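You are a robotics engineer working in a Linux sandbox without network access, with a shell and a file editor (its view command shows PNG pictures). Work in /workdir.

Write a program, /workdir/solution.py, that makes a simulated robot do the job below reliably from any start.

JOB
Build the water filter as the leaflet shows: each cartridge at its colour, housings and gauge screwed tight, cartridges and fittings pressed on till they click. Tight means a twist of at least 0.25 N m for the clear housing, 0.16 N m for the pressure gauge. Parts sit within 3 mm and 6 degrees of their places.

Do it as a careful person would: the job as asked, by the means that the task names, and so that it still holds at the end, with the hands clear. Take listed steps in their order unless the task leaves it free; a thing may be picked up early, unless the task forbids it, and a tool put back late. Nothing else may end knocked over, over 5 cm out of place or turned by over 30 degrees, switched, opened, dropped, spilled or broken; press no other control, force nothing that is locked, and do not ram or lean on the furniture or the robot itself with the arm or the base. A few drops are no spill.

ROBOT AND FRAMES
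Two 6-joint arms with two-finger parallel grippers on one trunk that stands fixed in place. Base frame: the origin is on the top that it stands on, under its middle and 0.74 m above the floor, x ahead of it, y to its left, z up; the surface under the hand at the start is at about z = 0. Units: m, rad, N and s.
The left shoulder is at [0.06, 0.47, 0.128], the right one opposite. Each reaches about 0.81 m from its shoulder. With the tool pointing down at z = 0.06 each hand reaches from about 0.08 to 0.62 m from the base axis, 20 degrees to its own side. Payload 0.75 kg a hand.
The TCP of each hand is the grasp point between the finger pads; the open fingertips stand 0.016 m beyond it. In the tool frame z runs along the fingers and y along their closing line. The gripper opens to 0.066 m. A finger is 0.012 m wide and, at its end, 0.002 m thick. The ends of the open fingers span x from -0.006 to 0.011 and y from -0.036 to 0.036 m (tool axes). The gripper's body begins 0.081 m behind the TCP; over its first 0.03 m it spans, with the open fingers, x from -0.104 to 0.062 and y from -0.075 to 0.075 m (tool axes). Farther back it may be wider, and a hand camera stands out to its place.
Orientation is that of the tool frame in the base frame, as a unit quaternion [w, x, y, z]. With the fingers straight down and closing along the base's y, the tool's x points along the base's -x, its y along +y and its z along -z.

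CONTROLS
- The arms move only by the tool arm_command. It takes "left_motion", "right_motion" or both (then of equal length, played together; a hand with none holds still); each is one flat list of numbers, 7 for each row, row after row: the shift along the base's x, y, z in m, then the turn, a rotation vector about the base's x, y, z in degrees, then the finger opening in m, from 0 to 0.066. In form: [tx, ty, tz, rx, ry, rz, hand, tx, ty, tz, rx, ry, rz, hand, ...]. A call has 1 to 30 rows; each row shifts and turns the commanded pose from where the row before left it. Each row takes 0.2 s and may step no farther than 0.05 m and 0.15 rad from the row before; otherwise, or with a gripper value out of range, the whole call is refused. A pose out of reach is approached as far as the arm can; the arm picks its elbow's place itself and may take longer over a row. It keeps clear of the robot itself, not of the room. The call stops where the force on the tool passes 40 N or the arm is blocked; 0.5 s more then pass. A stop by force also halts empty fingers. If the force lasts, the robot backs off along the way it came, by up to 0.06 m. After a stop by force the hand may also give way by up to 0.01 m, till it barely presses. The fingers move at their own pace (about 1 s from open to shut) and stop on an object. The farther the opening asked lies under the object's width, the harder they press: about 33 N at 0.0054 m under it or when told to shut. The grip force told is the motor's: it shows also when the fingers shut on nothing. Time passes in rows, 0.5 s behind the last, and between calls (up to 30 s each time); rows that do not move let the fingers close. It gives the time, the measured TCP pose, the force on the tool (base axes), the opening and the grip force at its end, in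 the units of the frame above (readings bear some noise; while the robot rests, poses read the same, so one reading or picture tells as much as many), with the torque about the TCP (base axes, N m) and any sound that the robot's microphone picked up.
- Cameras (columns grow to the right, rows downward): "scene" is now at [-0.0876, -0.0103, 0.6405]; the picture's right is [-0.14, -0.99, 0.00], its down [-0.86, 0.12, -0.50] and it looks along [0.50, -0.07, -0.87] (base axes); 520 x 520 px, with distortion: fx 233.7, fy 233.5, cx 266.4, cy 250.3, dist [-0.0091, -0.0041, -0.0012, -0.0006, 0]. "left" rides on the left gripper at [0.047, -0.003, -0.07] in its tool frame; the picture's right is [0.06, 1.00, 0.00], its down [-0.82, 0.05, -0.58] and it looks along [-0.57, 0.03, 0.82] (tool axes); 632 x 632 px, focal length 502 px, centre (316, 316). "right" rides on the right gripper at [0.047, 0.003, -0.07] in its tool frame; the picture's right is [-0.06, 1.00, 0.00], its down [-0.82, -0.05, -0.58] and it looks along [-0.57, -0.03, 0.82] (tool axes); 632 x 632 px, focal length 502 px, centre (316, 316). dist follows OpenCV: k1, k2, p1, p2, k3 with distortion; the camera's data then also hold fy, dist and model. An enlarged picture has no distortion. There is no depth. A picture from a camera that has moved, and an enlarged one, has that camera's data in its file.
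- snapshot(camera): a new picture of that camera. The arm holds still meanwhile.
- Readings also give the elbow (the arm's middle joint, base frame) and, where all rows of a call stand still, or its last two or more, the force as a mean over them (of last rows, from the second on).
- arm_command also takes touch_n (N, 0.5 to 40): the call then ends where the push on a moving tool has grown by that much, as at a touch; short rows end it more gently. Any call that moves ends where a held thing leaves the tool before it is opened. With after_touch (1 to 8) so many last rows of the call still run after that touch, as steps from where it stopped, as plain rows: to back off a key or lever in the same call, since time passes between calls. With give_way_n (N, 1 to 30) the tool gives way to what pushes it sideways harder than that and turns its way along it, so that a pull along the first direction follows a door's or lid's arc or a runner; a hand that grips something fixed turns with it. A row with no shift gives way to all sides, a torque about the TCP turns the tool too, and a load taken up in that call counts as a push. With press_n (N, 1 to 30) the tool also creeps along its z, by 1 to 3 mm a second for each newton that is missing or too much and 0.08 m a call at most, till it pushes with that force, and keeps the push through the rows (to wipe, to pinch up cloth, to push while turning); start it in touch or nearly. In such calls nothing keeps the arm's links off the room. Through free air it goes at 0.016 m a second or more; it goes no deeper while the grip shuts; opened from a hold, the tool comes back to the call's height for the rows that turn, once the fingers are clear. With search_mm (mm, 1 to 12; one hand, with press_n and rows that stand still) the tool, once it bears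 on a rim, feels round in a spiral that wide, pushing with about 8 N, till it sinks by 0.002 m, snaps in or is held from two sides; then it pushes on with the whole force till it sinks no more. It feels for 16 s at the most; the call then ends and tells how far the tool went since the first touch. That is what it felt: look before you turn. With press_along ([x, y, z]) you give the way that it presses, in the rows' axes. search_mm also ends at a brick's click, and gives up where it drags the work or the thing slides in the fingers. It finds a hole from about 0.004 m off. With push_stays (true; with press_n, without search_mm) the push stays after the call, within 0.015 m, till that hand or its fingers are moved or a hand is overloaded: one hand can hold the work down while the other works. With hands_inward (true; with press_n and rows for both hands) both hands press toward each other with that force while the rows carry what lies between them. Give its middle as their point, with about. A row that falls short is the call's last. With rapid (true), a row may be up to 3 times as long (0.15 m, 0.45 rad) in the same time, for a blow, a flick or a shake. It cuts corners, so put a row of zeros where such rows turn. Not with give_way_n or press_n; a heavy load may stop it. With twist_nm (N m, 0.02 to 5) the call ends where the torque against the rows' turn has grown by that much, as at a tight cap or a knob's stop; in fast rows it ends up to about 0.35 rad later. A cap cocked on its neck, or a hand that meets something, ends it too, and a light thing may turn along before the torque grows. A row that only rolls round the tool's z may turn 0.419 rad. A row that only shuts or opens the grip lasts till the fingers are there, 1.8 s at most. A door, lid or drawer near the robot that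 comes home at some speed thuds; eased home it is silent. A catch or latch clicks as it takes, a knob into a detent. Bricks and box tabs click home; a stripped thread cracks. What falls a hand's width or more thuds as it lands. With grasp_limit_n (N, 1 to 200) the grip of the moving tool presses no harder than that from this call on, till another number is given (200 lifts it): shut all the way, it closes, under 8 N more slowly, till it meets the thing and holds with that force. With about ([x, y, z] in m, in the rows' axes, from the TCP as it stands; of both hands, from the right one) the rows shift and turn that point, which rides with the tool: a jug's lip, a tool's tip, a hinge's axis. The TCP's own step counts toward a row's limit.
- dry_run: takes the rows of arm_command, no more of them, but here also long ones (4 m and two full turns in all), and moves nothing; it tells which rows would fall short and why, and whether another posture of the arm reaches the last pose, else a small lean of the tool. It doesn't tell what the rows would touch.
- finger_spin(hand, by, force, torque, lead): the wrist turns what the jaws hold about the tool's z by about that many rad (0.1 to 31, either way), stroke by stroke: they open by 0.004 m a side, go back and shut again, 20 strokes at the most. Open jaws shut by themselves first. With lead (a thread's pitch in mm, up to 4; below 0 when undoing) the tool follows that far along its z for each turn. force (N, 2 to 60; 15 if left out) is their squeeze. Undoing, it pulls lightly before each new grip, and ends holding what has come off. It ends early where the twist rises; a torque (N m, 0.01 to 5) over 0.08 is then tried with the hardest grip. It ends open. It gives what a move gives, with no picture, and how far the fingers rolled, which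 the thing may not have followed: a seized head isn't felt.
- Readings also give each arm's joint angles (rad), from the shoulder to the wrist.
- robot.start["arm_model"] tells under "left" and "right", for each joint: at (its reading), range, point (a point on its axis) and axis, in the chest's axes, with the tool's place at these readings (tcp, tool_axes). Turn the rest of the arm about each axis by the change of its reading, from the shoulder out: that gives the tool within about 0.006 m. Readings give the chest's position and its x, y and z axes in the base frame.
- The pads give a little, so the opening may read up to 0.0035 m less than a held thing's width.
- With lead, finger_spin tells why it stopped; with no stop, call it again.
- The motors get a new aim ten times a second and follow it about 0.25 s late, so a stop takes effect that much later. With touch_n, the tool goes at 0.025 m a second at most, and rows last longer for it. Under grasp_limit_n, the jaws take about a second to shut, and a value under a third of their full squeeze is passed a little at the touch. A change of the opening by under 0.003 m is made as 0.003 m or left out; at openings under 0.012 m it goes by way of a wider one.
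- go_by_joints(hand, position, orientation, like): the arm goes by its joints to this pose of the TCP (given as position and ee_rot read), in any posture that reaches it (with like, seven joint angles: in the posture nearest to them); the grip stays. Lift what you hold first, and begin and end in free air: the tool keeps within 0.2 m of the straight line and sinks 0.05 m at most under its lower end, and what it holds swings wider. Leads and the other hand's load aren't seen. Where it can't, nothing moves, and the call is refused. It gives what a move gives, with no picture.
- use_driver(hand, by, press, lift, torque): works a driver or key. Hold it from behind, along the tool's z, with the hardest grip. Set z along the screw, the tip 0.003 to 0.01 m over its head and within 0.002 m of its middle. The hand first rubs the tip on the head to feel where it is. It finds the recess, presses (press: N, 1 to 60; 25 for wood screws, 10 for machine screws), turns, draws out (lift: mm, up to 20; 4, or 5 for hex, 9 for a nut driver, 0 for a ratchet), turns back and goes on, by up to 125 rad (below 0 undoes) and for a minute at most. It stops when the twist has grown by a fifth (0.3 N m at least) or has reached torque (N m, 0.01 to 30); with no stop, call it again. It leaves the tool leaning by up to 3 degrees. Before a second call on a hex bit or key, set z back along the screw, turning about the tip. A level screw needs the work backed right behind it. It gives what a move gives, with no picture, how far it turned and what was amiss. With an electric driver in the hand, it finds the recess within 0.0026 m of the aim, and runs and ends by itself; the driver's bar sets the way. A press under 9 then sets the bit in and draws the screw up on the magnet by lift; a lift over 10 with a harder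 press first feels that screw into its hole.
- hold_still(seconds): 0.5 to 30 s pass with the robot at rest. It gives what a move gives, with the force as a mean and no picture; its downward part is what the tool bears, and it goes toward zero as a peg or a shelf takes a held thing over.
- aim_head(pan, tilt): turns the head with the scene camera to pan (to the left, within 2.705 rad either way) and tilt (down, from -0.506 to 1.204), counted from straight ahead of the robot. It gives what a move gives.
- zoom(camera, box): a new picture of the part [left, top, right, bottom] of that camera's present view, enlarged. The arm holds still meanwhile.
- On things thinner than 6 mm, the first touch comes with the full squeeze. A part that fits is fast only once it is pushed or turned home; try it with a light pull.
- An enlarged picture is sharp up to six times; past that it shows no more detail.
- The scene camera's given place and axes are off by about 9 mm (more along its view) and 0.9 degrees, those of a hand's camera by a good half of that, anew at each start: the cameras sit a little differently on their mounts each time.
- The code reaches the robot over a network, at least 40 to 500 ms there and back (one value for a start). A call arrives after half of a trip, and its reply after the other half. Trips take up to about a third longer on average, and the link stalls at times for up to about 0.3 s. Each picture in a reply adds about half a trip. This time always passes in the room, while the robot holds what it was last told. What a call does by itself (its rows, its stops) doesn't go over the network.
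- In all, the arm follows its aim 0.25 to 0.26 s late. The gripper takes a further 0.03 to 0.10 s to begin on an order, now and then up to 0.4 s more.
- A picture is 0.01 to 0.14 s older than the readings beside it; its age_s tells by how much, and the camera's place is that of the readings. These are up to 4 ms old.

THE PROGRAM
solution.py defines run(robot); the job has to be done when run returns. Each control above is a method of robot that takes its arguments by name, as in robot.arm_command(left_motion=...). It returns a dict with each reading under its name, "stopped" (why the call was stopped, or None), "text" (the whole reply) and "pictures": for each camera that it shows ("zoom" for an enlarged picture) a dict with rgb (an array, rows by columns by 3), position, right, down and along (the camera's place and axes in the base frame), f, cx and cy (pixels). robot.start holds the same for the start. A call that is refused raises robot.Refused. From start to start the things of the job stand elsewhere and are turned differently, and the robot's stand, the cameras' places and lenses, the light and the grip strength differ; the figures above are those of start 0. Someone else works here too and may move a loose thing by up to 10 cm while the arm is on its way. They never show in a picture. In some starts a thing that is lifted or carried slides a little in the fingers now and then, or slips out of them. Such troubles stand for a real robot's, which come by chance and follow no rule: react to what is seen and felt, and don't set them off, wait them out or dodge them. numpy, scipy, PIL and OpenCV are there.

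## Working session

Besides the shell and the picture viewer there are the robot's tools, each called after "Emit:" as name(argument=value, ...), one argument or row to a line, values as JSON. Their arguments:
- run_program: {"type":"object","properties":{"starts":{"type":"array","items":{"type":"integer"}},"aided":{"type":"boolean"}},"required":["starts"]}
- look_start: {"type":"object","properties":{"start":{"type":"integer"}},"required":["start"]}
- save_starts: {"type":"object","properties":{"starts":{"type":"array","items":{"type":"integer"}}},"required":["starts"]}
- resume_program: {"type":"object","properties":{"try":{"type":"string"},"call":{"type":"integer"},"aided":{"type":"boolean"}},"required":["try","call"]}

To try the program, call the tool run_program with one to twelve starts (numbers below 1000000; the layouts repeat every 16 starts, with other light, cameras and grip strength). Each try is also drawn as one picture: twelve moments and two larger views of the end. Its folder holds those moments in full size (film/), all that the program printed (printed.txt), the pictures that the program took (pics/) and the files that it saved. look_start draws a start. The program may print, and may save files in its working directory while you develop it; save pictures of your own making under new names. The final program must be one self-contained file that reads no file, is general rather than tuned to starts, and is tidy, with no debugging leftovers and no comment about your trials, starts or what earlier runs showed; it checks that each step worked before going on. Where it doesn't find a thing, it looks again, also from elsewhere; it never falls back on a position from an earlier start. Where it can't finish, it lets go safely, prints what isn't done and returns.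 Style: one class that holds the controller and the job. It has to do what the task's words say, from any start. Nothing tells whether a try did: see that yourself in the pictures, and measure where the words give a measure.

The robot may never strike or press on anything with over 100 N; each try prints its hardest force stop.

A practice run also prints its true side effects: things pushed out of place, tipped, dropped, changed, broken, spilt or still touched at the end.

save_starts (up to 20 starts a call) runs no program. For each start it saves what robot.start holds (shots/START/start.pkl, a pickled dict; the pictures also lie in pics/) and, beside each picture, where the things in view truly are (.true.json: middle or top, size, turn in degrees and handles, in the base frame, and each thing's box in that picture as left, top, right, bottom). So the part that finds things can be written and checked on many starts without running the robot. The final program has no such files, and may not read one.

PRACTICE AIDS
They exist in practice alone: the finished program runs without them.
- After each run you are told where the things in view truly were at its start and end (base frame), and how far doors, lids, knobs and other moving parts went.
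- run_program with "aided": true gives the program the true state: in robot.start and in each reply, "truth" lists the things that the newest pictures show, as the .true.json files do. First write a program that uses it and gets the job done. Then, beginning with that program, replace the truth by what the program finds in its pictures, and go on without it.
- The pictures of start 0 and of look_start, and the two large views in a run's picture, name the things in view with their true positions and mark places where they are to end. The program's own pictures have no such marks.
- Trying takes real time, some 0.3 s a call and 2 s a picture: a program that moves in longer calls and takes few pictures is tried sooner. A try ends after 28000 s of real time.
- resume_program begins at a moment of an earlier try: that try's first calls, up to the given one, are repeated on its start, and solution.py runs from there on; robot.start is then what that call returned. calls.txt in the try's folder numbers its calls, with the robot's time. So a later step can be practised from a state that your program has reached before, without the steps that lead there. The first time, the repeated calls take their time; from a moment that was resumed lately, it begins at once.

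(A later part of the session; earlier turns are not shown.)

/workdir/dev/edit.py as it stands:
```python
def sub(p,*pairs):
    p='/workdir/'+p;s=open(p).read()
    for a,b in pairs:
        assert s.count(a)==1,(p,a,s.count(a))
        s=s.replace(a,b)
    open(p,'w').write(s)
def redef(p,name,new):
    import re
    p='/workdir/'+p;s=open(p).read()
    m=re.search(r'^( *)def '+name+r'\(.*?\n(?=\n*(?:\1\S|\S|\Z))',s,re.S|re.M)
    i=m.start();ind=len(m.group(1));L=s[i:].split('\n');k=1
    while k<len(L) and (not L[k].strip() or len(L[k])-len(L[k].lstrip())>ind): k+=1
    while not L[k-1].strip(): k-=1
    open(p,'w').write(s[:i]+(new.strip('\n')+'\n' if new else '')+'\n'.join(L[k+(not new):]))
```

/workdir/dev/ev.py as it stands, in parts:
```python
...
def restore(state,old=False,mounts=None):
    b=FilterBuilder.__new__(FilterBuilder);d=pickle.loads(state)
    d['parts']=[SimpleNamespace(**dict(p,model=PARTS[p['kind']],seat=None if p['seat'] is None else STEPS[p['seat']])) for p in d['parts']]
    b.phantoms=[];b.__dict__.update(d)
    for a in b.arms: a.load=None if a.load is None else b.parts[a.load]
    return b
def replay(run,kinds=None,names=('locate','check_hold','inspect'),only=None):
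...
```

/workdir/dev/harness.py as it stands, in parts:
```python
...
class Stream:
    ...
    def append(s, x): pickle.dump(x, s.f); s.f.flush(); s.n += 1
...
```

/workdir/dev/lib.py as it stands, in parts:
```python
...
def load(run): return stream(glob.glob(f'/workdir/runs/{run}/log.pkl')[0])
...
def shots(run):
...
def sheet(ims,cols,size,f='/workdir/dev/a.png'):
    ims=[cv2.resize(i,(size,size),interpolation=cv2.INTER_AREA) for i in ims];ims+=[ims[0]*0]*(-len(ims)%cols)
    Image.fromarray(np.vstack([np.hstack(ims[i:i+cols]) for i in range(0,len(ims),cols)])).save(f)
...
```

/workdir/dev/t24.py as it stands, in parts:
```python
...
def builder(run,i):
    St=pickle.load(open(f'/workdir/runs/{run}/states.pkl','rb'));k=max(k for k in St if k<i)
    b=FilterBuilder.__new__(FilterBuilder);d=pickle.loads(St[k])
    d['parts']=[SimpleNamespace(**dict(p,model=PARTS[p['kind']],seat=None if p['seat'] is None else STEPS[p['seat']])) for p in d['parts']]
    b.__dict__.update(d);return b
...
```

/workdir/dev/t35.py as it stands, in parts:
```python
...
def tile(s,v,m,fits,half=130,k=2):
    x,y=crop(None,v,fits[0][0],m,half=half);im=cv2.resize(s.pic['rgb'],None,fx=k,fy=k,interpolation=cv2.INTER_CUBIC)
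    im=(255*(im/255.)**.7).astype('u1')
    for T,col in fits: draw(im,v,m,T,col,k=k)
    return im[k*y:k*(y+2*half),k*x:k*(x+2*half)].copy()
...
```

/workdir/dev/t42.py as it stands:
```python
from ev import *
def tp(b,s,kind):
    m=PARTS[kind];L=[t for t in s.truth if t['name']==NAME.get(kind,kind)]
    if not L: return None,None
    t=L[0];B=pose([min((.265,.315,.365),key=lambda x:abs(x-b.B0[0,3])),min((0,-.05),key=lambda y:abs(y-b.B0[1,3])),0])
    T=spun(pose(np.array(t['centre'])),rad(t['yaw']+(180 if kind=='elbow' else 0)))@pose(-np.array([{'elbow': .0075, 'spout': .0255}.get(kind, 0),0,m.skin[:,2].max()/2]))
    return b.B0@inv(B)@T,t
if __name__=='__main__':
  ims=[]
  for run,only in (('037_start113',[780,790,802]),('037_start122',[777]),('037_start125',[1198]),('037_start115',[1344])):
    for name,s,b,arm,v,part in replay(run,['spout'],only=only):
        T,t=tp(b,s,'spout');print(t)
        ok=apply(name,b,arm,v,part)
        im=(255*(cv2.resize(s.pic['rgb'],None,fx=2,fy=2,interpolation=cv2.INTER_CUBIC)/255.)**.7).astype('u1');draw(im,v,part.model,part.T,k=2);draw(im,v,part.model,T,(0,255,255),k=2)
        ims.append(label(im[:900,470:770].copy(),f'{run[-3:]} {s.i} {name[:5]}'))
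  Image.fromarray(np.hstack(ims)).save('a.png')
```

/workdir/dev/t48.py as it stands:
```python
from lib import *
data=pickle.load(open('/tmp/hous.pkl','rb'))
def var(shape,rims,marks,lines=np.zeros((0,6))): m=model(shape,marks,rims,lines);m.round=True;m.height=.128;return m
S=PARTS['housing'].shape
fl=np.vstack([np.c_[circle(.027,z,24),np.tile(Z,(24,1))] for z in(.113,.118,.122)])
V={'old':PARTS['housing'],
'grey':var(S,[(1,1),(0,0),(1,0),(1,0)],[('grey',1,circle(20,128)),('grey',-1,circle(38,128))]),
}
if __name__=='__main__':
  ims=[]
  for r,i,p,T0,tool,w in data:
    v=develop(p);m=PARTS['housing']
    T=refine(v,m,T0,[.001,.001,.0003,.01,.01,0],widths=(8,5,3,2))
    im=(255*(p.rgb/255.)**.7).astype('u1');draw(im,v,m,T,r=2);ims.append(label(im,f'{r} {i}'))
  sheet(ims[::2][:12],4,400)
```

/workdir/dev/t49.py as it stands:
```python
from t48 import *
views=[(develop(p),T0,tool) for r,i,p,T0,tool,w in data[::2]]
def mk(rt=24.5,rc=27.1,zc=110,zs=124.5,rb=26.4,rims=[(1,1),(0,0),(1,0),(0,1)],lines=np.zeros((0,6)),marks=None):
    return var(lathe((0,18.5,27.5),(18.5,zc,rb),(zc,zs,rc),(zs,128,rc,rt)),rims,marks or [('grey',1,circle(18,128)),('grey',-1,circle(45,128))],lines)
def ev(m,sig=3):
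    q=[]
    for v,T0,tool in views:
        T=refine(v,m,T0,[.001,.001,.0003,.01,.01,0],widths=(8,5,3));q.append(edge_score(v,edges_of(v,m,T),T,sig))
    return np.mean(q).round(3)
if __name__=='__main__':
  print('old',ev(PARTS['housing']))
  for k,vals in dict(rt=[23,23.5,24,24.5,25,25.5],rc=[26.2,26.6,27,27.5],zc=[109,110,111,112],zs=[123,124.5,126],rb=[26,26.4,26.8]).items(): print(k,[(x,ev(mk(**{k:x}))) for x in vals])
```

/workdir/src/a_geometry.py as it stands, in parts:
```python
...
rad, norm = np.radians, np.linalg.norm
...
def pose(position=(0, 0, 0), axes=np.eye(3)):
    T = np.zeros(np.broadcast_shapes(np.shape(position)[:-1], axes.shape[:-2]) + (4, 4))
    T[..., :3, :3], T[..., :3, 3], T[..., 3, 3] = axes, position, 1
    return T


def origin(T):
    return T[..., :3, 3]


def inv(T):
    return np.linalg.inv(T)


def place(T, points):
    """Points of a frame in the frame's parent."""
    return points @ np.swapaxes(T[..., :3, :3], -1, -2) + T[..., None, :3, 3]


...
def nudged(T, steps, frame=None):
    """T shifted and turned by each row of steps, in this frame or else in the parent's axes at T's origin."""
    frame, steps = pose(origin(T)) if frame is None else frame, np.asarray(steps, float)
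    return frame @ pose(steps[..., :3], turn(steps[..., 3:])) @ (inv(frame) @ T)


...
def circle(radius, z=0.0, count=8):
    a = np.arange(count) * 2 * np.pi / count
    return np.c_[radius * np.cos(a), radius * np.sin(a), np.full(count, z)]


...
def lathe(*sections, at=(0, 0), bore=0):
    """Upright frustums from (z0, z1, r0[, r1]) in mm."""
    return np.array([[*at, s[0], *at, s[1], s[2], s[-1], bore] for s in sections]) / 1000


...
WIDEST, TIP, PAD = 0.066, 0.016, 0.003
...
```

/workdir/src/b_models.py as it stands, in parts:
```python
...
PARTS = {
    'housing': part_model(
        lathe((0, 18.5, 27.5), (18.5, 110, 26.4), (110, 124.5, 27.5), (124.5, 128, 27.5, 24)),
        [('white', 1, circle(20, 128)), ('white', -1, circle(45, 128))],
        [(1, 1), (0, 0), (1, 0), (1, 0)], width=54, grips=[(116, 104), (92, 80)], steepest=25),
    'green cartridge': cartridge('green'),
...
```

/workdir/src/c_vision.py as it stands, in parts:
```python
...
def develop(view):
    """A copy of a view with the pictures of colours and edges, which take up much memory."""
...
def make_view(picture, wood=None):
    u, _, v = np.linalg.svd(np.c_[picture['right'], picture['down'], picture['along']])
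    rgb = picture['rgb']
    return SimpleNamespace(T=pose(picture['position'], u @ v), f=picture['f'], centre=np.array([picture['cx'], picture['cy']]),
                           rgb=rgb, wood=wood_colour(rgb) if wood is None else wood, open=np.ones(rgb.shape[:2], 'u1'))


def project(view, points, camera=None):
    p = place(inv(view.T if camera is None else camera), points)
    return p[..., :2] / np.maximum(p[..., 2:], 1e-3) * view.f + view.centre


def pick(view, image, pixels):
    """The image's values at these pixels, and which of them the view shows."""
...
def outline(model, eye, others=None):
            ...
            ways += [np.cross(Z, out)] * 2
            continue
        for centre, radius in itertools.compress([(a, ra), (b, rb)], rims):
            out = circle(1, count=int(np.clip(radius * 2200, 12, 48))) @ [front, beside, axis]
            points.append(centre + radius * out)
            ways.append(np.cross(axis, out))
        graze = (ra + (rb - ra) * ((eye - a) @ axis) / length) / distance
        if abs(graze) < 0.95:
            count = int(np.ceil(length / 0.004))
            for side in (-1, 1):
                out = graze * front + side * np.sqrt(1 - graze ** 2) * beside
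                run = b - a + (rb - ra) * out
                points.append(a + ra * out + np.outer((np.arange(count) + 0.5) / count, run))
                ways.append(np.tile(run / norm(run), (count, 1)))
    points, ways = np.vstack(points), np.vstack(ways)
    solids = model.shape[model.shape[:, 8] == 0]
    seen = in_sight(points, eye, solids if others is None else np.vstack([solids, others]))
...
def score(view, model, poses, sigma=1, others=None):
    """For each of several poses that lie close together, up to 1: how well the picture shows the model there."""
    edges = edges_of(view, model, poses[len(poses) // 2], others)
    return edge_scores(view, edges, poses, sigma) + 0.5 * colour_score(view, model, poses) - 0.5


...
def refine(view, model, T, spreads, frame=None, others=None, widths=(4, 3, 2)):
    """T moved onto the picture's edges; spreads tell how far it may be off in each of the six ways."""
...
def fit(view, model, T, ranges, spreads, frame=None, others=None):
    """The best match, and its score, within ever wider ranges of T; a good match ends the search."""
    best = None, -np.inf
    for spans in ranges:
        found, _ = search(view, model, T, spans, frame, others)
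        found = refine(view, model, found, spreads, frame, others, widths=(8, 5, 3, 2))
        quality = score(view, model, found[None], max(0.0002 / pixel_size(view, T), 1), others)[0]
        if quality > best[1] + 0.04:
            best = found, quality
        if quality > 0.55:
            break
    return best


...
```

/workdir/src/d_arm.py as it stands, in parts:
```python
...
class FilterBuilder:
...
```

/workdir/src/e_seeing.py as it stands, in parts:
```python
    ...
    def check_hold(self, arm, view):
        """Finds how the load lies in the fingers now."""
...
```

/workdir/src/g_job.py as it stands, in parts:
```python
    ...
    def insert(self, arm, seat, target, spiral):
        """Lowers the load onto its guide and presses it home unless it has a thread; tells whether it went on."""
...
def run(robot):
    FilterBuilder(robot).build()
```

```bash
cd /workdir/dev; cat > t50.py <<'E'
from t49 import *
views=[(develop(p),T0,tool) for r,i,p,T0,tool,w in data]
rng=np.random.default_rng(0)
def test(m,slide,sg=.0002):
    out=[]
    for v,T0,tool in views:
        Tt=refine(v,mk(24.2,27,110.5),T0,[.001,.001,.0003,.01,.01,0],widths=(8,5,3))
        fr=lambda T:pose(place(tool,np.array([PAD,0,.01]))[0],np.c_[np.cross(tool[:3,1],T[:3,2]),np.cross(T[:3,2],np.cross(tool[:3,1],T[:3,2])),T[:3,2]])
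        T=nudged(Tt,slide,fr(Tt))
        b=FilterBuilder.__new__(FilterBuilder);part=SimpleNamespace(kind='housing',model=m,T=T);arm=SimpleNamespace(load=part,hold=inv(tool)@T)
        b.check_grip=lambda a:None;b.tool=lambda a:tool
        try: b.check_hold(arm,v)
        except Setback: out.append([99,99,0]);continue
        d=origin(part.T)-origin(Tt);out.append([1e3*norm(d[:2]),1e3*abs(d[2]),score(v,m,part.T[None],1.5)[0]])
    out=np.array(out);return f'bad {((out[:,0]>2.5)|(out[:,1]>3)).sum()} med {np.median(out,0).round(2)} minq {out[:,2].min():.2f}'
if __name__=='__main__':
  fl=np.vstack([np.c_[circle(.0272,z,24),np.tile(Z,(24,1))] for z in(.114,.121)])
  for n,m in dict(new=mk(24.2,27,110.5),white=mk(24.2,27,110.5,marks=PARTS['housing'].marks and [('white',1,circle(20,128)),('white',-1,circle(45,128))]),
     grey2=mk(24.2,27,110.5,marks=[('grey',1,circle(18,128)),('wood',-.5,circle(18,128))])).items():
    for sl in([0,0,0,0,0,0],[0,0,.02,0,0,0],[.003,0,.006,0,.2,0],[0,0,-.012,0,-.1,0]): print(n,sl,test(m,sl),flush=True)
E
time python t50.py
```

```text
new [0, 0, 0, 0, 0, 0] bad 3 med [0.15 0.22 0.56] minq 0.33
new [0, 0, 0.02, 0, 0, 0] bad 9 med [0.21 0.96 0.57] minq 0.41
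new [0.003, 0, 0.006, 0, 0.2, 0] bad 5 med [0.19 0.37 0.52] minq 0.30
new [0, 0, -0.012, 0, -0.1, 0] bad 1 med [0.13 0.15 0.54] minq 0.33
white [0, 0, 0, 0, 0, 0] bad 2 med [0.15 0.22 0.58] minq 0.33
white [0, 0, 0.02, 0, 0, 0] bad 5 med [0.2  0.31 0.58] minq 0.28
white [0.003, 0, 0.006, 0, 0.2, 0] bad 3 med [0.19 0.26 0.56] minq 0.33
white [0, 0, -0.012, 0, -0.1, 0] bad 3 med [0.15 0.17 0.58] minq 0.32
grey2 [0, 0, 0, 0, 0, 0] bad 0 med [0.13 0.1  0.67] minq 0.49
grey2 [0, 0, 0.02, 0, 0, 0] bad 4 med [0.14 0.2  0.64] minq 0.48
grey2 [0.003, 0, 0.006, 0, 0.2, 0] bad 1 med [0.24 0.12 0.65] minq 0.48
grey2 [0, 0, -0.012, 0, -0.1, 0] bad 0 med [0.14 0.13 0.68] minq 0.48
real	2m18.379s
user	2m17.472s
sys	0m1.067s
```

```bash
cd /workdir; sed -i 's/count = int(np.ceil(length \/ 0.004))/count = int(np.ceil(min(length \/ 0.004, 14)))/; s/if quality > 0.55:/if quality > 0.65:/' src/c_vision.py; cd dev; cat > t51.py <<'E'
from t50 import *
for n,m in dict(grey2=mk(24.2,27,110.5,marks=[('grey',1,circle(18,128)),('wood',-.5,circle(18,128))]),
     mix=mk(24.2,27,110.5,marks=[('grey',1,circle(18,128)),('white',.5,circle(18,128)),('white',-.5,circle(45,128))])).items():
    for sl in([0,0,0,0,0,0],[0,0,.02,0,0,0],[.003,0,.006,0,.2,0],[0,0,.008,0,0,0]): print(n,sl,test(m,sl),flush=True)
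E
time python t51.py; cat t13.py | head -40
```

```text
grey2 [0, 0, 0, 0, 0, 0] bad 0 med [0.17 0.19 0.67] minq 0.45
grey2 [0, 0, 0.02, 0, 0, 0] bad 0 med [0.16 0.19 0.67] minq 0.45
grey2 [0.003, 0, 0.006, 0, 0.2, 0] bad 1 med [0.17 0.2  0.67] minq 0.47
grey2 [0, 0, 0.008, 0, 0, 0] bad 1 med [0.18 0.2  0.67] minq 0.46
mix [0, 0, 0, 0, 0, 0] bad 0 med [0.17 0.19 0.64] minq 0.40
mix [0, 0, 0.02, 0, 0, 0] bad 0 med [0.14 0.19 0.63] minq 0.42
mix [0.003, 0, 0.006, 0, 0.2, 0] bad 2 med [0.2  0.2  0.64] minq 0.40
mix [0, 0, 0.008, 0, 0, 0] bad 3 med [0.16 0.24 0.63] minq 0.42
# detector on the recorded tiles
from t10 import *
tt=time.time()
for d in sorted(glob.glob('/workdir/runs/01[67]_start*')):
    s=int(d.split('start')[1]);F=sorted(glob.glob(d+'/pics/*zoom.png'))[:2];V=[make_view(loadpic(f)) for f in F]
    b=fake('017_start24');b.base=pose([*BL[s%16],0]);B,sc=b.register(V[1],.012,.016)
    for v in V: v.T=b.base@inv(B)@v.T
    P=nudged(b.base, grid(np.arange(0.1, 0.3, 0.003), np.arange(-0.05, 0.25, 0.003), *[[0]] * 4));b.leaflet=P[colour_score(V[0],LEAFLET,P).argmax()]
    b.detect(V);out=[]
    for p in b.parts:
        tr=[truepose(t)[1] for t in TR[s%16] if NAME.get(t['name'])==p.kind]
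        T=min(tr,key=lambda T:norm((T-p.T)[:2,3]));e=norm((T-p.T)[:2,3])*1000;dy=0 if p.model.round else np.degrees(wrap(heading(p.T[:3,0])-heading(T[:3,0])))
        if e>7 or abs(dy)>10: out.append(f'{p.kind} e{e:.0f} yaw{dy:.0f} @{p.T[:2,3].round(2)}')
    V=[make_view(loadpic(f)) for f in F]
    for v in V: v.T=b.base@inv(B)@v.T
    print(s,round(sc,2),(origin(b.leaflet)-origin(b.base))[:2].round(3),b.missing(),out,[p.kind for p in b.parts if not b.still_there(p,V)])
print((time.time()-tt)/13)
real	1m41.659s
user	1m40.860s
sys	0m0.923s
```

```bash
cd /workdir; python - <<'E'
import sys;sys.path.insert(0,'dev')
from edit import *
sub('src/b_models.py',("""        lathe((0, 18.5, 27.5), (18.5, 110, 26.4), (110, 124.5, 27.5), (124.5, 128, 27.5, 24)),
        [('white', 1, circle(20, 128)), ('white', -1, circle(45, 128))],
        [(1, 1), (0, 0), (1, 0), (1, 0)],""","""        lathe((0, 18.5, 27.5), (18.5, 110.5, 26.4), (110.5, 124.5, 27), (124.5, 128, 27, 24.2)),
        [('grey', 1, circle(18, 128)), ('white', 0.5, circle(18, 128)), ('white', -0.7, circle(45, 128))],
        [(1, 1), (0, 0), (1, 0), (0, 1)],"""))
E
cd dev; cat > t52.py <<'E'
from t42 import *
data=[]
for run in('037_start113','037_start115','037_start122','037_start125'):
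    for name,s,b,arm,v,part in replay(run,['spout'],names=('locate','check_hold','inspect')):
        T,t=tp(b,s,'spout')
        if T is None or t['tilt']>1 or norm((T-part.T)[:2,3])>.03: continue
        data.append((run[-3:],s.i,name,v.plain,T,b.tool(arm)))
    S=shots(run);St=pickle.load(open(f'/workdir/runs/{run}/states.pkl','rb'));k=sorted(St)[3];b=restore(St[k])
    for s in [s for s in S if s.i>k and s.h=='scene'][:3]:
        T,t=tp(b,s,'spout');v=make_view(s.pic);v.T=b.scene_fix@v.T
        if T is not None and pick(v,v.open,project(v,place(T,PARTS['spout'].skin)))[1].all(): data.append((run[-3:],s.i,'scene',v,T,None))
pickle.dump(data,open('/tmp/spout.pkl','wb'))
ims=[]
for r,i,n,p,T,tool in data:
    print(r,i,n)
    if n=='scene':
        c=project(p,place(T,np.array([[.02,0,.07]])))[0].astype(int).clip(45,475);im=cv2.resize(p.rgb[c[1]-45:c[1]+45,c[0]-45:c[0]+45],(400,400),interpolation=cv2.INTER_CUBIC);ims.append(im)
sheet(ims,4,400)
E
python t52.py
```

```text
113 780 locate
113 795 check_hold
113 802 inspect
113 808 locate
113 213 scene
115 1284 locate
115 1314 locate
115 1344 inspect
115 195 scene
122 777 locate
122 204 scene
125 1198 locate
125 214 scene
```

View /workdir/dev/a.png

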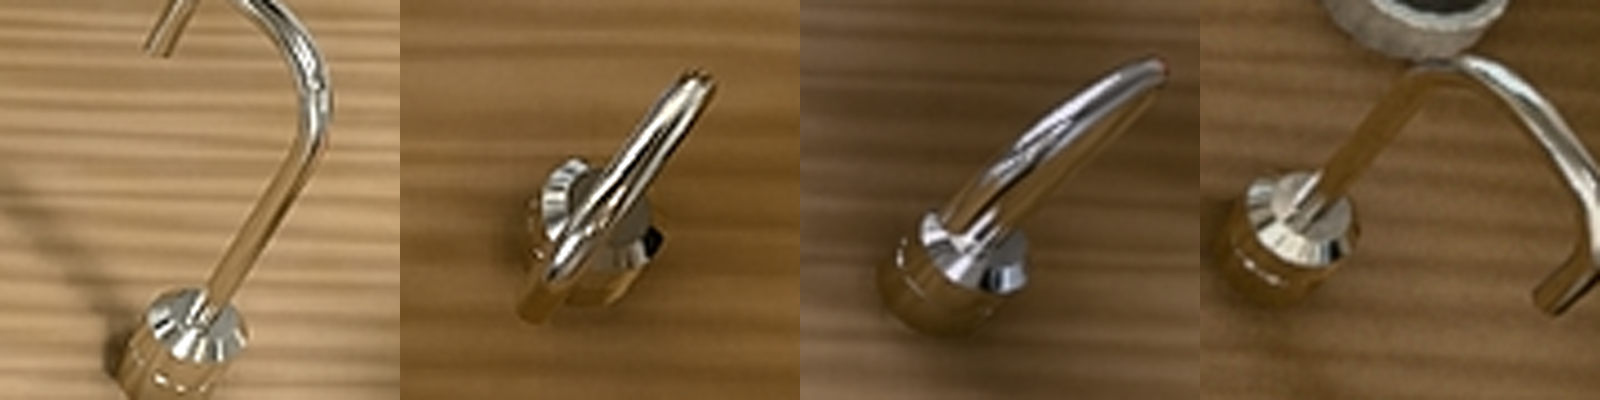

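```bash
cd /workdir; wc -l src/*; ls dev | tr '\n' ' '; cat src/a_geometry.py src/b_models.py
```

```text
  231 src/a_geometry.py
  148 src/b_models.py
  271 src/c_vision.py
  132 src/d_arm.py
  291 src/e_seeing.py
  160 src/f_planning.py
  274 src/g_job.py
 1507 total
D17.pkl G.pkl a.png b.png c.png c2.pkl cal.pkl cal1.py cal17.pkl cal2.py cal3.py cal4.py cal5.py calls.py col.py core.py edge.py edit.py ev.py fake.py fing.pkl harness.py hyst.py hyst2.py kin.py lag.py lib.py lib0.py lib1.py lib2.py lib3.py m0.png m1.png meas.py mk.sh mont.py names.py o1.txt o2.txt rs.sh t1.py t10.py t11.py t12.py t13.py t14.py t2.py t20.py t21.py t22.py t23.py t24.py t25.py t26.py t27.py t28.py t29.py t3.py t30.py t31.py t32.py t33.py t34.py t35.py t36.py t37.py t38.py t39.py t4.py t40.py t41.py t42.py t43.py t44.py t45.py t46.py t47.py t48.py t49.py t5.py t50.py t51.py t52.py t6.py t7.py t8.py t9.py t_000_left.png t_000_right.png t_078_right.png t_081_right.png t_083_right.png t_086_right.png t_088_right.png t_091_right.png t_093_right.png t_095_right.png t_098_right.png t_100_right.png t_103_right.png t_105_right.png t_107_right.png t_109_right.png t_112_right.png t_114_right.png t_118_left.png t_120_left.png t_123_left.png t_125_left.png t_128_left.png t_130_left.png t_132_left.png t_135_left.png t_137_left.png t_139_left.png t_142_left.png t_144_left.png t_146_left.png t_149_left.png t_151_left.png t_153_left.png tab.py tab.txt test.py tq.py ts.sh util.py x1.py x2.py x3.py x4.py x5.py x6.py """Builds the three-stage water filter with both arms.

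The head camera finds the base and the parts, and each arm calibrates itself against the base with its hand
camera. Every part is then looked at closely, gripped, looked at again in the fingers, mounted and checked.
"""
import itertools
import re
from contextlib import suppress
from types import SimpleNamespace

import cv2
import numpy as np
from scipy.ndimage import map_coordinates, maximum_filter
from scipy.optimize import least_squares
from scipy.spatial.transform import Rotation

rad, norm = np.radians, np.linalg.norm
X, Y, Z = np.eye(3)


# ---------------------------------------------------------------- geometry (poses are 4 x 4, or stacks of them)

def turn(vector):
    return Rotation.from_rotvec(np.reshape(vector, (-1, 3))).as_matrix().reshape(np.shape(vector) + (3,))


def about(axis, angle):
    return turn(np.multiply.outer(angle, axis))


def pose(position=(0, 0, 0), axes=np.eye(3)):
    T = np.zeros(np.broadcast_shapes(np.shape(position)[:-1], axes.shape[:-2]) + (4, 4))
    T[..., :3, :3], T[..., :3, 3], T[..., 3, 3] = axes, position, 1
    return T


def origin(T):
    return T[..., :3, 3]


def inv(T):
    return np.linalg.inv(T)


def place(T, points):
    """Points of a frame in the frame's parent."""
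    return points @ np.swapaxes(T[..., :3, :3], -1, -2) + T[..., None, :3, 3]


def shifted(T, shift):
    return pose(origin(T) + shift, T[..., :3, :3])


def spun(T, angle):
    return T @ pose(axes=about(Z, angle))


def nudged(T, steps, frame=None):
    """T shifted and turned by each row of steps, in this frame or else in the parent's axes at T's origin."""
    frame, steps = pose(origin(T)) if frame is None else frame, np.asarray(steps, float)
    return frame @ pose(steps[..., :3], turn(steps[..., 3:])) @ (inv(frame) @ T)


def heading(vector):
    return np.arctan2(vector[..., 1], vector[..., 0])


def lean(T):
    return np.arccos(np.clip(T[..., 2, 2], -1, 1))


def ramp(value, low, high):
    return np.clip((value - low) / (high - low), 0, 1)


def circle(radius, z=0.0, count=8):
    a = np.arange(count) * 2 * np.pi / count
    return np.c_[radius * np.cos(a), radius * np.sin(a), np.full(count, z)]


def grid(*axes):
    return np.stack(np.meshgrid(*axes, indexing='ij'), -1).reshape(-1, len(axes)).astype(float)


# A shape is an array of cone frustums, one a row: end a, end b, radius at a, radius at b, bore.

def lathe(*sections, at=(0, 0), bore=0):
    """Upright frustums from (z0, z1, r0[, r1]) in mm."""
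    return np.array([[*at, s[0], *at, s[1], s[2], s[-1], bore] for s in sections]) / 1000


def pipe(points, radius):
    """Cylinders along a line of points in mm."""
    return np.array([[*a, *b, radius, radius, 0] for a, b in zip(points, points[1:])]) / 1000


def moved(T, shape):
    return np.c_[place(T, shape[:, :3]), place(T, shape[:, 3:6]), shape[:, 6:]]


def skin(frustum):
    """Points on the side of a frustum."""
    a, b, (ra, rb, _) = frustum.reshape(3, 3)
    out = circle(1, count=int(np.clip(600 * ra, 6, 16))) @ np.linalg.svd([b - a])[2][[1, 2, 0]]
    return np.linspace(a + ra * out, b + rb * out, 2 + int(norm(b - a) / 0.025)).reshape(-1, 3)


def gap_to_shape(points, shape):
    """Signed distance from each point to the shape."""
    length = norm(shape[:, 3:6] - shape[:, :3], axis=1)
    d = points[..., None, :] - shape[:, :3]
    along = np.einsum('...ij,ij->...i', d, shape[:, 3:6] - shape[:, :3]) / length
    off = np.sqrt(np.maximum(np.einsum('...i,...i', d, d) - along ** 2, 0))
    side = off - shape[:, 6] - (shape[:, 7] - shape[:, 6]) * np.clip(along / length, 0, 1)
    side = np.maximum(side, np.where(shape[:, 8] > 0, shape[:, 8] - off, -1))
    end = np.maximum(-along, along - length)
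    return (np.hypot(np.maximum(side, 0), np.maximum(end, 0)) + np.minimum(np.maximum(side, end), 0)).min(-1)


def gap_to_box(points, T, half):
    """Signed distance from each point to a box that stands on the frame T."""
    d = abs(place(inv(T), points) - half * Z) - half
    return norm(np.maximum(d, 0), axis=-1) + np.minimum(d.max(-1), 0)


# ---------------------------------------------------------------- the arms

UPPER_ARM, CRANK, FOREARM, WRIST = np.hypot(0.06, 0.3), np.arctan2(0.06, 0.3), 0.3, 0.1997
REACH = 0.599
LIMITS = rad([[-150, -95, 5, -110, 12, -166], [150, 66, 165, 110, 121, 166]])
PLAY = rad([0.11, 0.66, 0.25, 0.1, 0.12, 0.09])
WIDEST, TIP, PAD = 0.066, 0.016, 0.003
FINGERTIPS, CAMERA, CAMERA_AXIS = np.array([[PAD, 0, TIP], [0.047, 0, -0.07], [-0.57, 0, 0.82]])


def elbow_of(arm, q):
    R = arm.stand[:3, :3] @ about(Z, arm.side * q[..., 0]) @ about(Y, q[..., 1] + CRANK)
    return origin(arm.stand) + UPPER_ARM * R[..., 2]


def forward(arm, q):
    forearm = arm.stand[:3, :3] @ about(Z, arm.side * q[..., 0]) @ about(Y, q[..., 1] + q[..., 2])
    R = forearm @ about(Z, arm.side * q[..., 3]) @ about(Y, q[..., 4]) @ about(Z, arm.side * q[..., 5])
    return pose(elbow_of(arm, q) + FOREARM * forearm[..., 2] + WRIST * R[..., 2], R)


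def wrist_of(T):
    return origin(T) - WRIST * T[..., :3, 2]


def inverse(arm, T):
    T = inv(arm.stand) @ T
    w = wrist_of(T)
    bend = np.arccos(np.clip(((w * w).sum(-1) - UPPER_ARM ** 2 - FOREARM ** 2) / (2 * UPPER_ARM * FOREARM), -1, 0.9995))
    rise = (np.arctan2(norm(w[..., :2], axis=-1), w[..., 2])
            - np.arctan2(FOREARM * np.sin(bend), UPPER_ARM + FOREARM * np.cos(bend)))
    M = np.swapaxes(about(Z, heading(w)) @ about(Y, rise + bend), -1, -2) @ T[..., :3, :3]
    return np.stack([arm.side * heading(w), rise - CRANK, bend + CRANK, arm.side * heading(M[..., 2]),
                     lean(M), arm.side * np.arctan2(M[..., 2, 1], -M[..., 2, 0])], -1)


def stretch(arm, T):
    return norm(wrist_of(T) - origin(arm.stand), axis=-1)


def reaches(arm, T):
    q = inverse(arm, T)
    return (stretch(arm, T) <= REACH) & ((q >= LIMITS[0]) & (q <= LIMITS[1])).all(-1)


def drawn_in(arm, T):
    """The tool pose leaned as far as the wrist's range demands, and moved level toward the shoulder into reach."""
    T = pose(origin(T), forward(arm, np.minimum(inverse(arm, T), [4, 4, 4, 4, LIMITS[1, 4] - 0.01, 4]))[:3, :3])
    w = wrist_of(T) - origin(arm.stand)
    room = np.sqrt(max((REACH - 0.001) ** 2 - w[2] ** 2, 0.01))
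    return shifted(T, w * [1, 1, 0] * min(room / norm(w[:2]) - 1, 0))


def joint_path(arm, q, goals, step):
    """Joint angles from q on, along straight lines of the TCP through the goals."""
    path = np.array([q])
    for goal in goals:
        q, end = path[-1], inverse(arm, goal)
        start = origin(forward(arm, q))
        count = int(np.ceil(max(norm(origin(goal) - start) / step, abs(end - q).max() / min(6 * step, 0.13), 1e-3)))
        axes = forward(arm, np.linspace(q, end, count + 1))[:, :3, :3]
        path = np.vstack([path, inverse(arm, pose(np.linspace(start, origin(goal), count + 1), axes))[1:]])
    return path


def rows_through(aims, step):
    """Rows of shifts and turns through these poses, no longer than about step, that slow down at the end."""
    legs = np.c_[np.diff(origin(aims), axis=0), Rotation.from_matrix(aims[1:, :3, :3] @ inv(aims[:-1, :3, :3])).as_rotvec()]
    counts = np.maximum(norm(legs[:, :3], axis=1) / (1.2 * step), norm(legs[:, 3:], axis=1) / min(7 * step, 0.148))
    counts = np.ceil(counts + 1e-9).astype(int)
    rows = np.repeat(legs * [1, 1, 1, *np.degrees([1, 1, 1])] / counts[:, None], counts, 0)
    while norm(rows[-1, :3]) > 0.1 * step + 0.0005:
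        rows = np.vstack([rows[:-1], np.outer([0.6, 0.4], rows[-1])])
    return rows


def tool_pose(position, yaw, tilt=0.0):
    """Fingers down, closing across yaw, their tips leaning toward yaw by tilt."""
    return pose(position, about(Z, yaw) @ about(Y, np.pi - tilt))


def backed(T, distance):
    return shifted(T, -np.asarray(distance)[..., None] * T[..., :3, 2])


def bearing(arm, position):
    return heading(position - origin(arm.stand))


def finger_points(opening, side, spacing=15):
    """Points on one finger, in the tool frame."""
    back = np.linspace(-16, 75, 1 + int(91 / spacing))
    width = np.interp(back, [-16, 0, 20, 45, 55], [7, 12, 18, 26, 20])
    faces = zip(np.interp(back, [0, 55], [0, 6]), np.interp(back, [-16, 0, 20, 40, 55], [3, 9, 19, 27, 30]))
    return np.array([[x * w + 2.5 * (b < 10), side * (500 * opening + y), -b] for b, w, face in zip(back, width, faces)
                     for x in np.linspace(-1, 1, int(45 / spacing)) for y in face]) / 1000


PALM = np.vstack([grid([-22, 0, 22], np.linspace(-76, 76, 9), [-75]), grid([-22, 22], [-76, -38, 38, 76], [-100]),
                  grid([-35, 35], [-20, 0, 20], [-75]), grid([40, 62], [-12, 12], [-70, -95]),
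                  grid([-110, -85, -60], [-30, 0, 30], [-95, -140]),
                  circle(35, -130), circle(35, -170), circle(35, -210)]) / 1000


def hand_points(opening, spacing=15):
    return np.vstack([finger_points(opening, 1, spacing), finger_points(opening, -1, spacing), PALM])


# ---------------------------------------------------------------- the parts (mm; z up from each one's foot)

YAWS = rad(np.arange(0, 360, 15))
TILTS = rad([0, 8, -8, 16, -16, 24, -24, 32, -32, 45, -45])


def model(shape, marks, rims=None, lines=np.zeros((0, 6))):
    """Marks are (colour, weight, points); rims tell which ends of each frustum show as an edge."""
    return SimpleNamespace(shape=shape, lines=lines, rims=rims or [(1, 1)] * len(shape),
                           marks=[(tint, weight, np.array(points) / 1000) for tint, weight, points in marks],
                           skin=np.vstack([lines[:, :3], *map(skin, shape)]))


def part_model(shape, marks, rims, width, grips, steepest, wall=0, **edges):
    """A part and its grasps, by grip and yaw. A grip is (height of the pads, height of the fingertips' lowest corner);
    width is what the fingers close on, at the wall's radius if they pinch one; steepest is their tilt in mounting."""
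    part = model(shape, marks, rims, **edges)
    part.round, part.height = not shape[:, [0, 1, 3, 4]].any(), part.skin[:, 2].max()
    part.width, part.opening, part.steepest = width / 1000, min((width + (14 if wall else 24)) / 1000, WIDEST), rad(steepest)
    ranks, pads, tips, walls, part.tilts = np.array(
        [(rank, *grip, side, tilt) for rank, grip in enumerate(np.array(grips) / 1000)
         for side in sorted({wall / 1000, -wall / 1000}) for tilt in TILTS]).T
    depth = (pads - tips - 0.007 * abs(np.sin(part.tilts))) / np.cos(part.tilts)
    pinch = np.c_[0 * pads, walls, pads]
    held = backed(tool_pose(pinch, 0, part.tilts), TIP - np.clip(depth, 0.001, 0.02)) @ pose(-PAD * X)
    part.grasps = spun(np.eye(4), YAWS) @ held[:, None]
    top = -(place(inv(held), part.skin)[..., 2]).min(1)
    part.standoffs = np.maximum(top + TIP + 0.022, 0.05)
    shut, wide = hand_points(part.width, 9), hand_points(part.opening, 9)
    probes = np.vstack([shut[shut[:, 2] < -0.004], *[wide - back * Z for back in (0.0, 0.015, 0.03, 0.045)]])
    probes = place(part.grasps[:, :1] if part.round else part.grasps, probes)
    gaps = np.array([gap_to_shape(probes, frustum[None]).min(-1) for frustum in shape])
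    brushing = ramp(gaps[shape[:, 3] > 0].min(0, initial=1), 0.005, 0)
    eye = origin(part.grasps @ pose(CAMERA))
    beside = eye * [1, 1, 0] * (shape[:, 6].max() + 0.004) / norm(eye[..., :2], axis=-1, keepdims=True)
    blind = ramp(gap_to_shape(np.linspace(beside, eye, 40), shape).min(0), 0.003, 0)
    tilts = np.degrees(part.tilts)[:, None]
    costs = (tilts / 16) ** 2 + 0.1 * (tilts < 0) + 0.5 * ranks[:, None] + 3 * brushing + 5 * blind
    part.costs = np.where(gaps.min(0) > 0.0005, costs, np.inf)
    return part


def axis_points(*heights):
    return [(0, 0, z) for z in heights]


def edge_line(corners, spacing):
    """Points and directions along a line of corners; such an edge shows to an eye on the left of its direction."""
    corners = np.array(corners) / 1000
    return np.array([[*a + (b - a) * t, *(b - a) / norm(b - a)] for a, b in zip(corners, corners[1:])
                     for t in np.linspace(0, 1, int(1000 * norm(b - a) / spacing))[1:-1]])


def border(x, y, z):
    return [(x, y, z), (-x, y, z), (-x, -y, z), (x, -y, z), (x, y, z)]


def cartridge(tint):
    return part_model(lathe((0, 86.2, 18), (86.2, 88, 18, 16.4)),
                      [(tint, 1, axis_points(10, 25, 40, 55)), (tint, 1, circle(11, 88)), (tint, -1, circle(25, 88))],
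                      [(1, 0), (1, 1)], width=36, grips=[(52, 40), (72, 60)], steepest=17)


NECK = [(x, 0, z) for x, z in [(0, 34.4), (0, 110), (2.5, 120), (7.5, 127.5), (15.5, 133), (25, 136), (36, 136.8),
                               (47, 135), (56.5, 128.5), (62, 118.5), (63, 108), (63, 98)]]
PARTS = {
    'housing': part_model(
        lathe((0, 18.5, 27.5), (18.5, 110.5, 26.4), (110.5, 124.5, 27), (124.5, 128, 27, 24.2)),
        [('grey', 1, circle(18, 128)), ('white', 0.5, circle(18, 128)), ('white', -0.7, circle(45, 128))],
        [(1, 1), (0, 0), (1, 0), (0, 1)], width=54, grips=[(116, 104), (92, 80)], steepest=25),
    'green cartridge': cartridge('green'),
    'black cartridge': cartridge('black'),
    'ring': part_model(
        lathe((0, 6, 28.45), bore=22.05), [('red', 1, circle(25.5, 4, 16)), ('red', -1, circle(10, 4))],
        [(1, 1)], width=6.2, grips=[(3, 0.8)], steepest=33, wall=25.3),
    'knob': part_model(
        lathe((0, 13, 11.5), (13, 24.5, 16.9), (24.5, 27, 16.9, 15)),
        [('blue', 1, circle(11, 27)), ('blue', -1, circle(26, 22))],
        [(1, 0), (1, 0), (0, 0)], width=33, grips=[(19, 10)], steepest=25,
        lines=np.c_[circle(0.0163, 0.0248, 36), np.cross(Z, circle(1, count=36))]),
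    'wheel': part_model(
        lathe((0, 11.7, 15), (11.7, 13, 15, 13.9)), [('yellow', 1, circle(7, 13)), ('yellow', -1, circle(23, 10))],
        [(1, 0), (1, 1)], width=30, grips=[(8, 3)], steepest=17),
    'gauge': part_model(
        lathe((0, 14, 10.5), (14, 32, 20), (32, 34, 20, 17.3)), [('white', 1, circle(10, 34)), ('white', -1, circle(23, 34))],
        [(1, 0), (1, 0), (1, 1)], width=40, grips=[(24, 14)], steepest=9),
    'white cartridge': cartridge('white'),
    'elbow': part_model(
        np.vstack([lathe((0, 15, 12.5), (15, 31.7, 10.6), (31.7, 35.8, 10.6, 6.5)),
                   pipe([(5, 0, 25), (23.8, 0, 25)], 8.6), pipe([(23.8, 0, 25), (27.8, 0, 25)], 6.8)]),
        [('grey', 1, circle(6, 34)), ('grey', 0.5, axis_points(8, 20)), ('grey', -1, circle(38, 20))],
        [(1, 1), (0, 0), (1, 1), (0, 1), (0, 1)], width=25, grips=[(11, 4)], steepest=17),
    'spout': part_model(
        np.vstack([lathe((0, 28.7, 16), (28.7, 34.4, 16, 11)), pipe(NECK, 4)]),
        [('grey', 1, circle(9, 34)), ('grey', -1, circle(26, 30))],
        [(1, 0), (1, 1)] + [(0, 0)] * 10 + [(0, 1)], width=8, grips=[(88, 72), (60, 48)], steepest=9),
}

PLATE = np.array([0.07, 0.19, 0.0165])
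SOCKETS = [(20, 82), (20, 0), (20, -82)]
STUDS = {'gauge': (-38, 152, 4.1, 44.8), 'elbow': (35, 158, 4.7, 45.5), 'wheel': (-46, 0, 3, 39.3),
         'knob': (-38, -152, 3.9, 45.5), 'spout': (35, -158, 5.8, 45.7)}
BASE = model(
    np.vstack([lathe((33, 52, 21.7), (52, 53, 21.7, 20.9), (53, 68.2, 5), at=at) for at in SOCKETS]
              + [lathe((33, top, radius), at=(x, y)) for x, y, radius, top in STUDS.values()]),
    [('white', 1, [(x, y + d, 53) for x, y in SOCKETS for d in (-13, 13)]),
     ('grey', 2, grid([-55, 0, 55], [-175, -120, -41, 41, 120, 175], [33])),
     ('grey', -1, [*grid([-100, 110], [-150, -50, 50, 150], [0]), *grid([-30, 30], [-225, 225], [0])])],
    rims=[(1, 0), (1, 0), (0, 1)] * 3 + [(0, 1)] * 5,
    lines=np.vstack([edge_line(border(69.1, 189.1, 30.5), 8), edge_line(border(69.4, 189.5, 1.9)[::-1], 8)]))

# The open fingers in the tool frame, by the edges that they show to the hand's camera.
FINGER = np.array([(13.63, 47.39, -12), (8.56, 33.1, 16.26), (-1.64, 32.93, 15.84), (-15.01, 36.68, -20)])
FINGERS = model(np.zeros((0, 9)), [('black', 1, grid([0, 5], [-35, 35], [0, 10])), ('black', -1, grid([0, 5], [-29, 29], [8, 14]))],
                lines=np.vstack([edge_line(FINGER[::way] * [1, side, 1], 1.8) for side in (-1, 1) for way in (-1, 1)]))

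# The leaflet, from the right end of its lower edge, leans back against the window sill.
LEAFLET_WIDTH, LEAFLET_SLOPE, SILL = 0.42, 0.72, 0.17
LEAFLET = model(np.zeros((0, 9)), [('grey', 2, grid([4, 12], np.arange(15, 380, 20), [4])),
                                   ('wood', 2, grid([-5, -12], np.arange(15, 380, 20), [0])),
                                   ('grey', 1, grid(np.arange(20, 160, 20), [6, 14], [0])),
                                   ('wood', 1, grid(np.arange(20, 160, 20), [-6, -14], [0]))])


def seat(kind, at, home, entry, yaw=0):
    """A place on the base: the height of the part's foot when it is home, and when it first meets its guide."""
    return SimpleNamespace(kind=kind, T=spun(pose(np.array([*at[:2], home]) / 1000), rad(yaw)), entry=(entry - home) / 1000)


STEPS = ([seat(kind, STUDS[kind], 33, STUDS[kind][3]) for kind in ('gauge', 'knob', 'wheel')]
         + [seat('elbow', STUDS['elbow'], 33, STUDS['elbow'][3], yaw=90)]
         + [seat('ring', at, 33, 53) for at in SOCKETS]
         + [seat(colour + ' cartridge', at, 53, 68.2) for colour, at in zip(('white', 'black', 'green'), SOCKETS)]
         + [seat('housing', SOCKETS[i], 39, 141) for i in (1, 0, 2)]
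         + [seat('spout', STUDS['spout'], 33, STUDS['spout'][3], yaw=-90)])
# The twist to reach, with room for the wrist's friction, and the heights of the fingertips for turning.
THREADS = {'gauge': SimpleNamespace(twist=0.36, tips=[0.014]),
           'housing': SimpleNamespace(twist=0.5, tips=[0.104, 0.09, 0.078, 0.066])}

MAST = np.vstack([lathe((0, 75, 52)), pipe([(0, 0, 60), (-30, 0, 260), (-80, 0, 600)], 42)])
TURRET = lathe((-128, -108, 110), (-108, 90, 70))
REST_HEIGHT, CHAMFER = 0.012, 0.001
HOVER = 0.016
RELAY_COST = 3
PUSH = 25
STROKE = rad(162)
```

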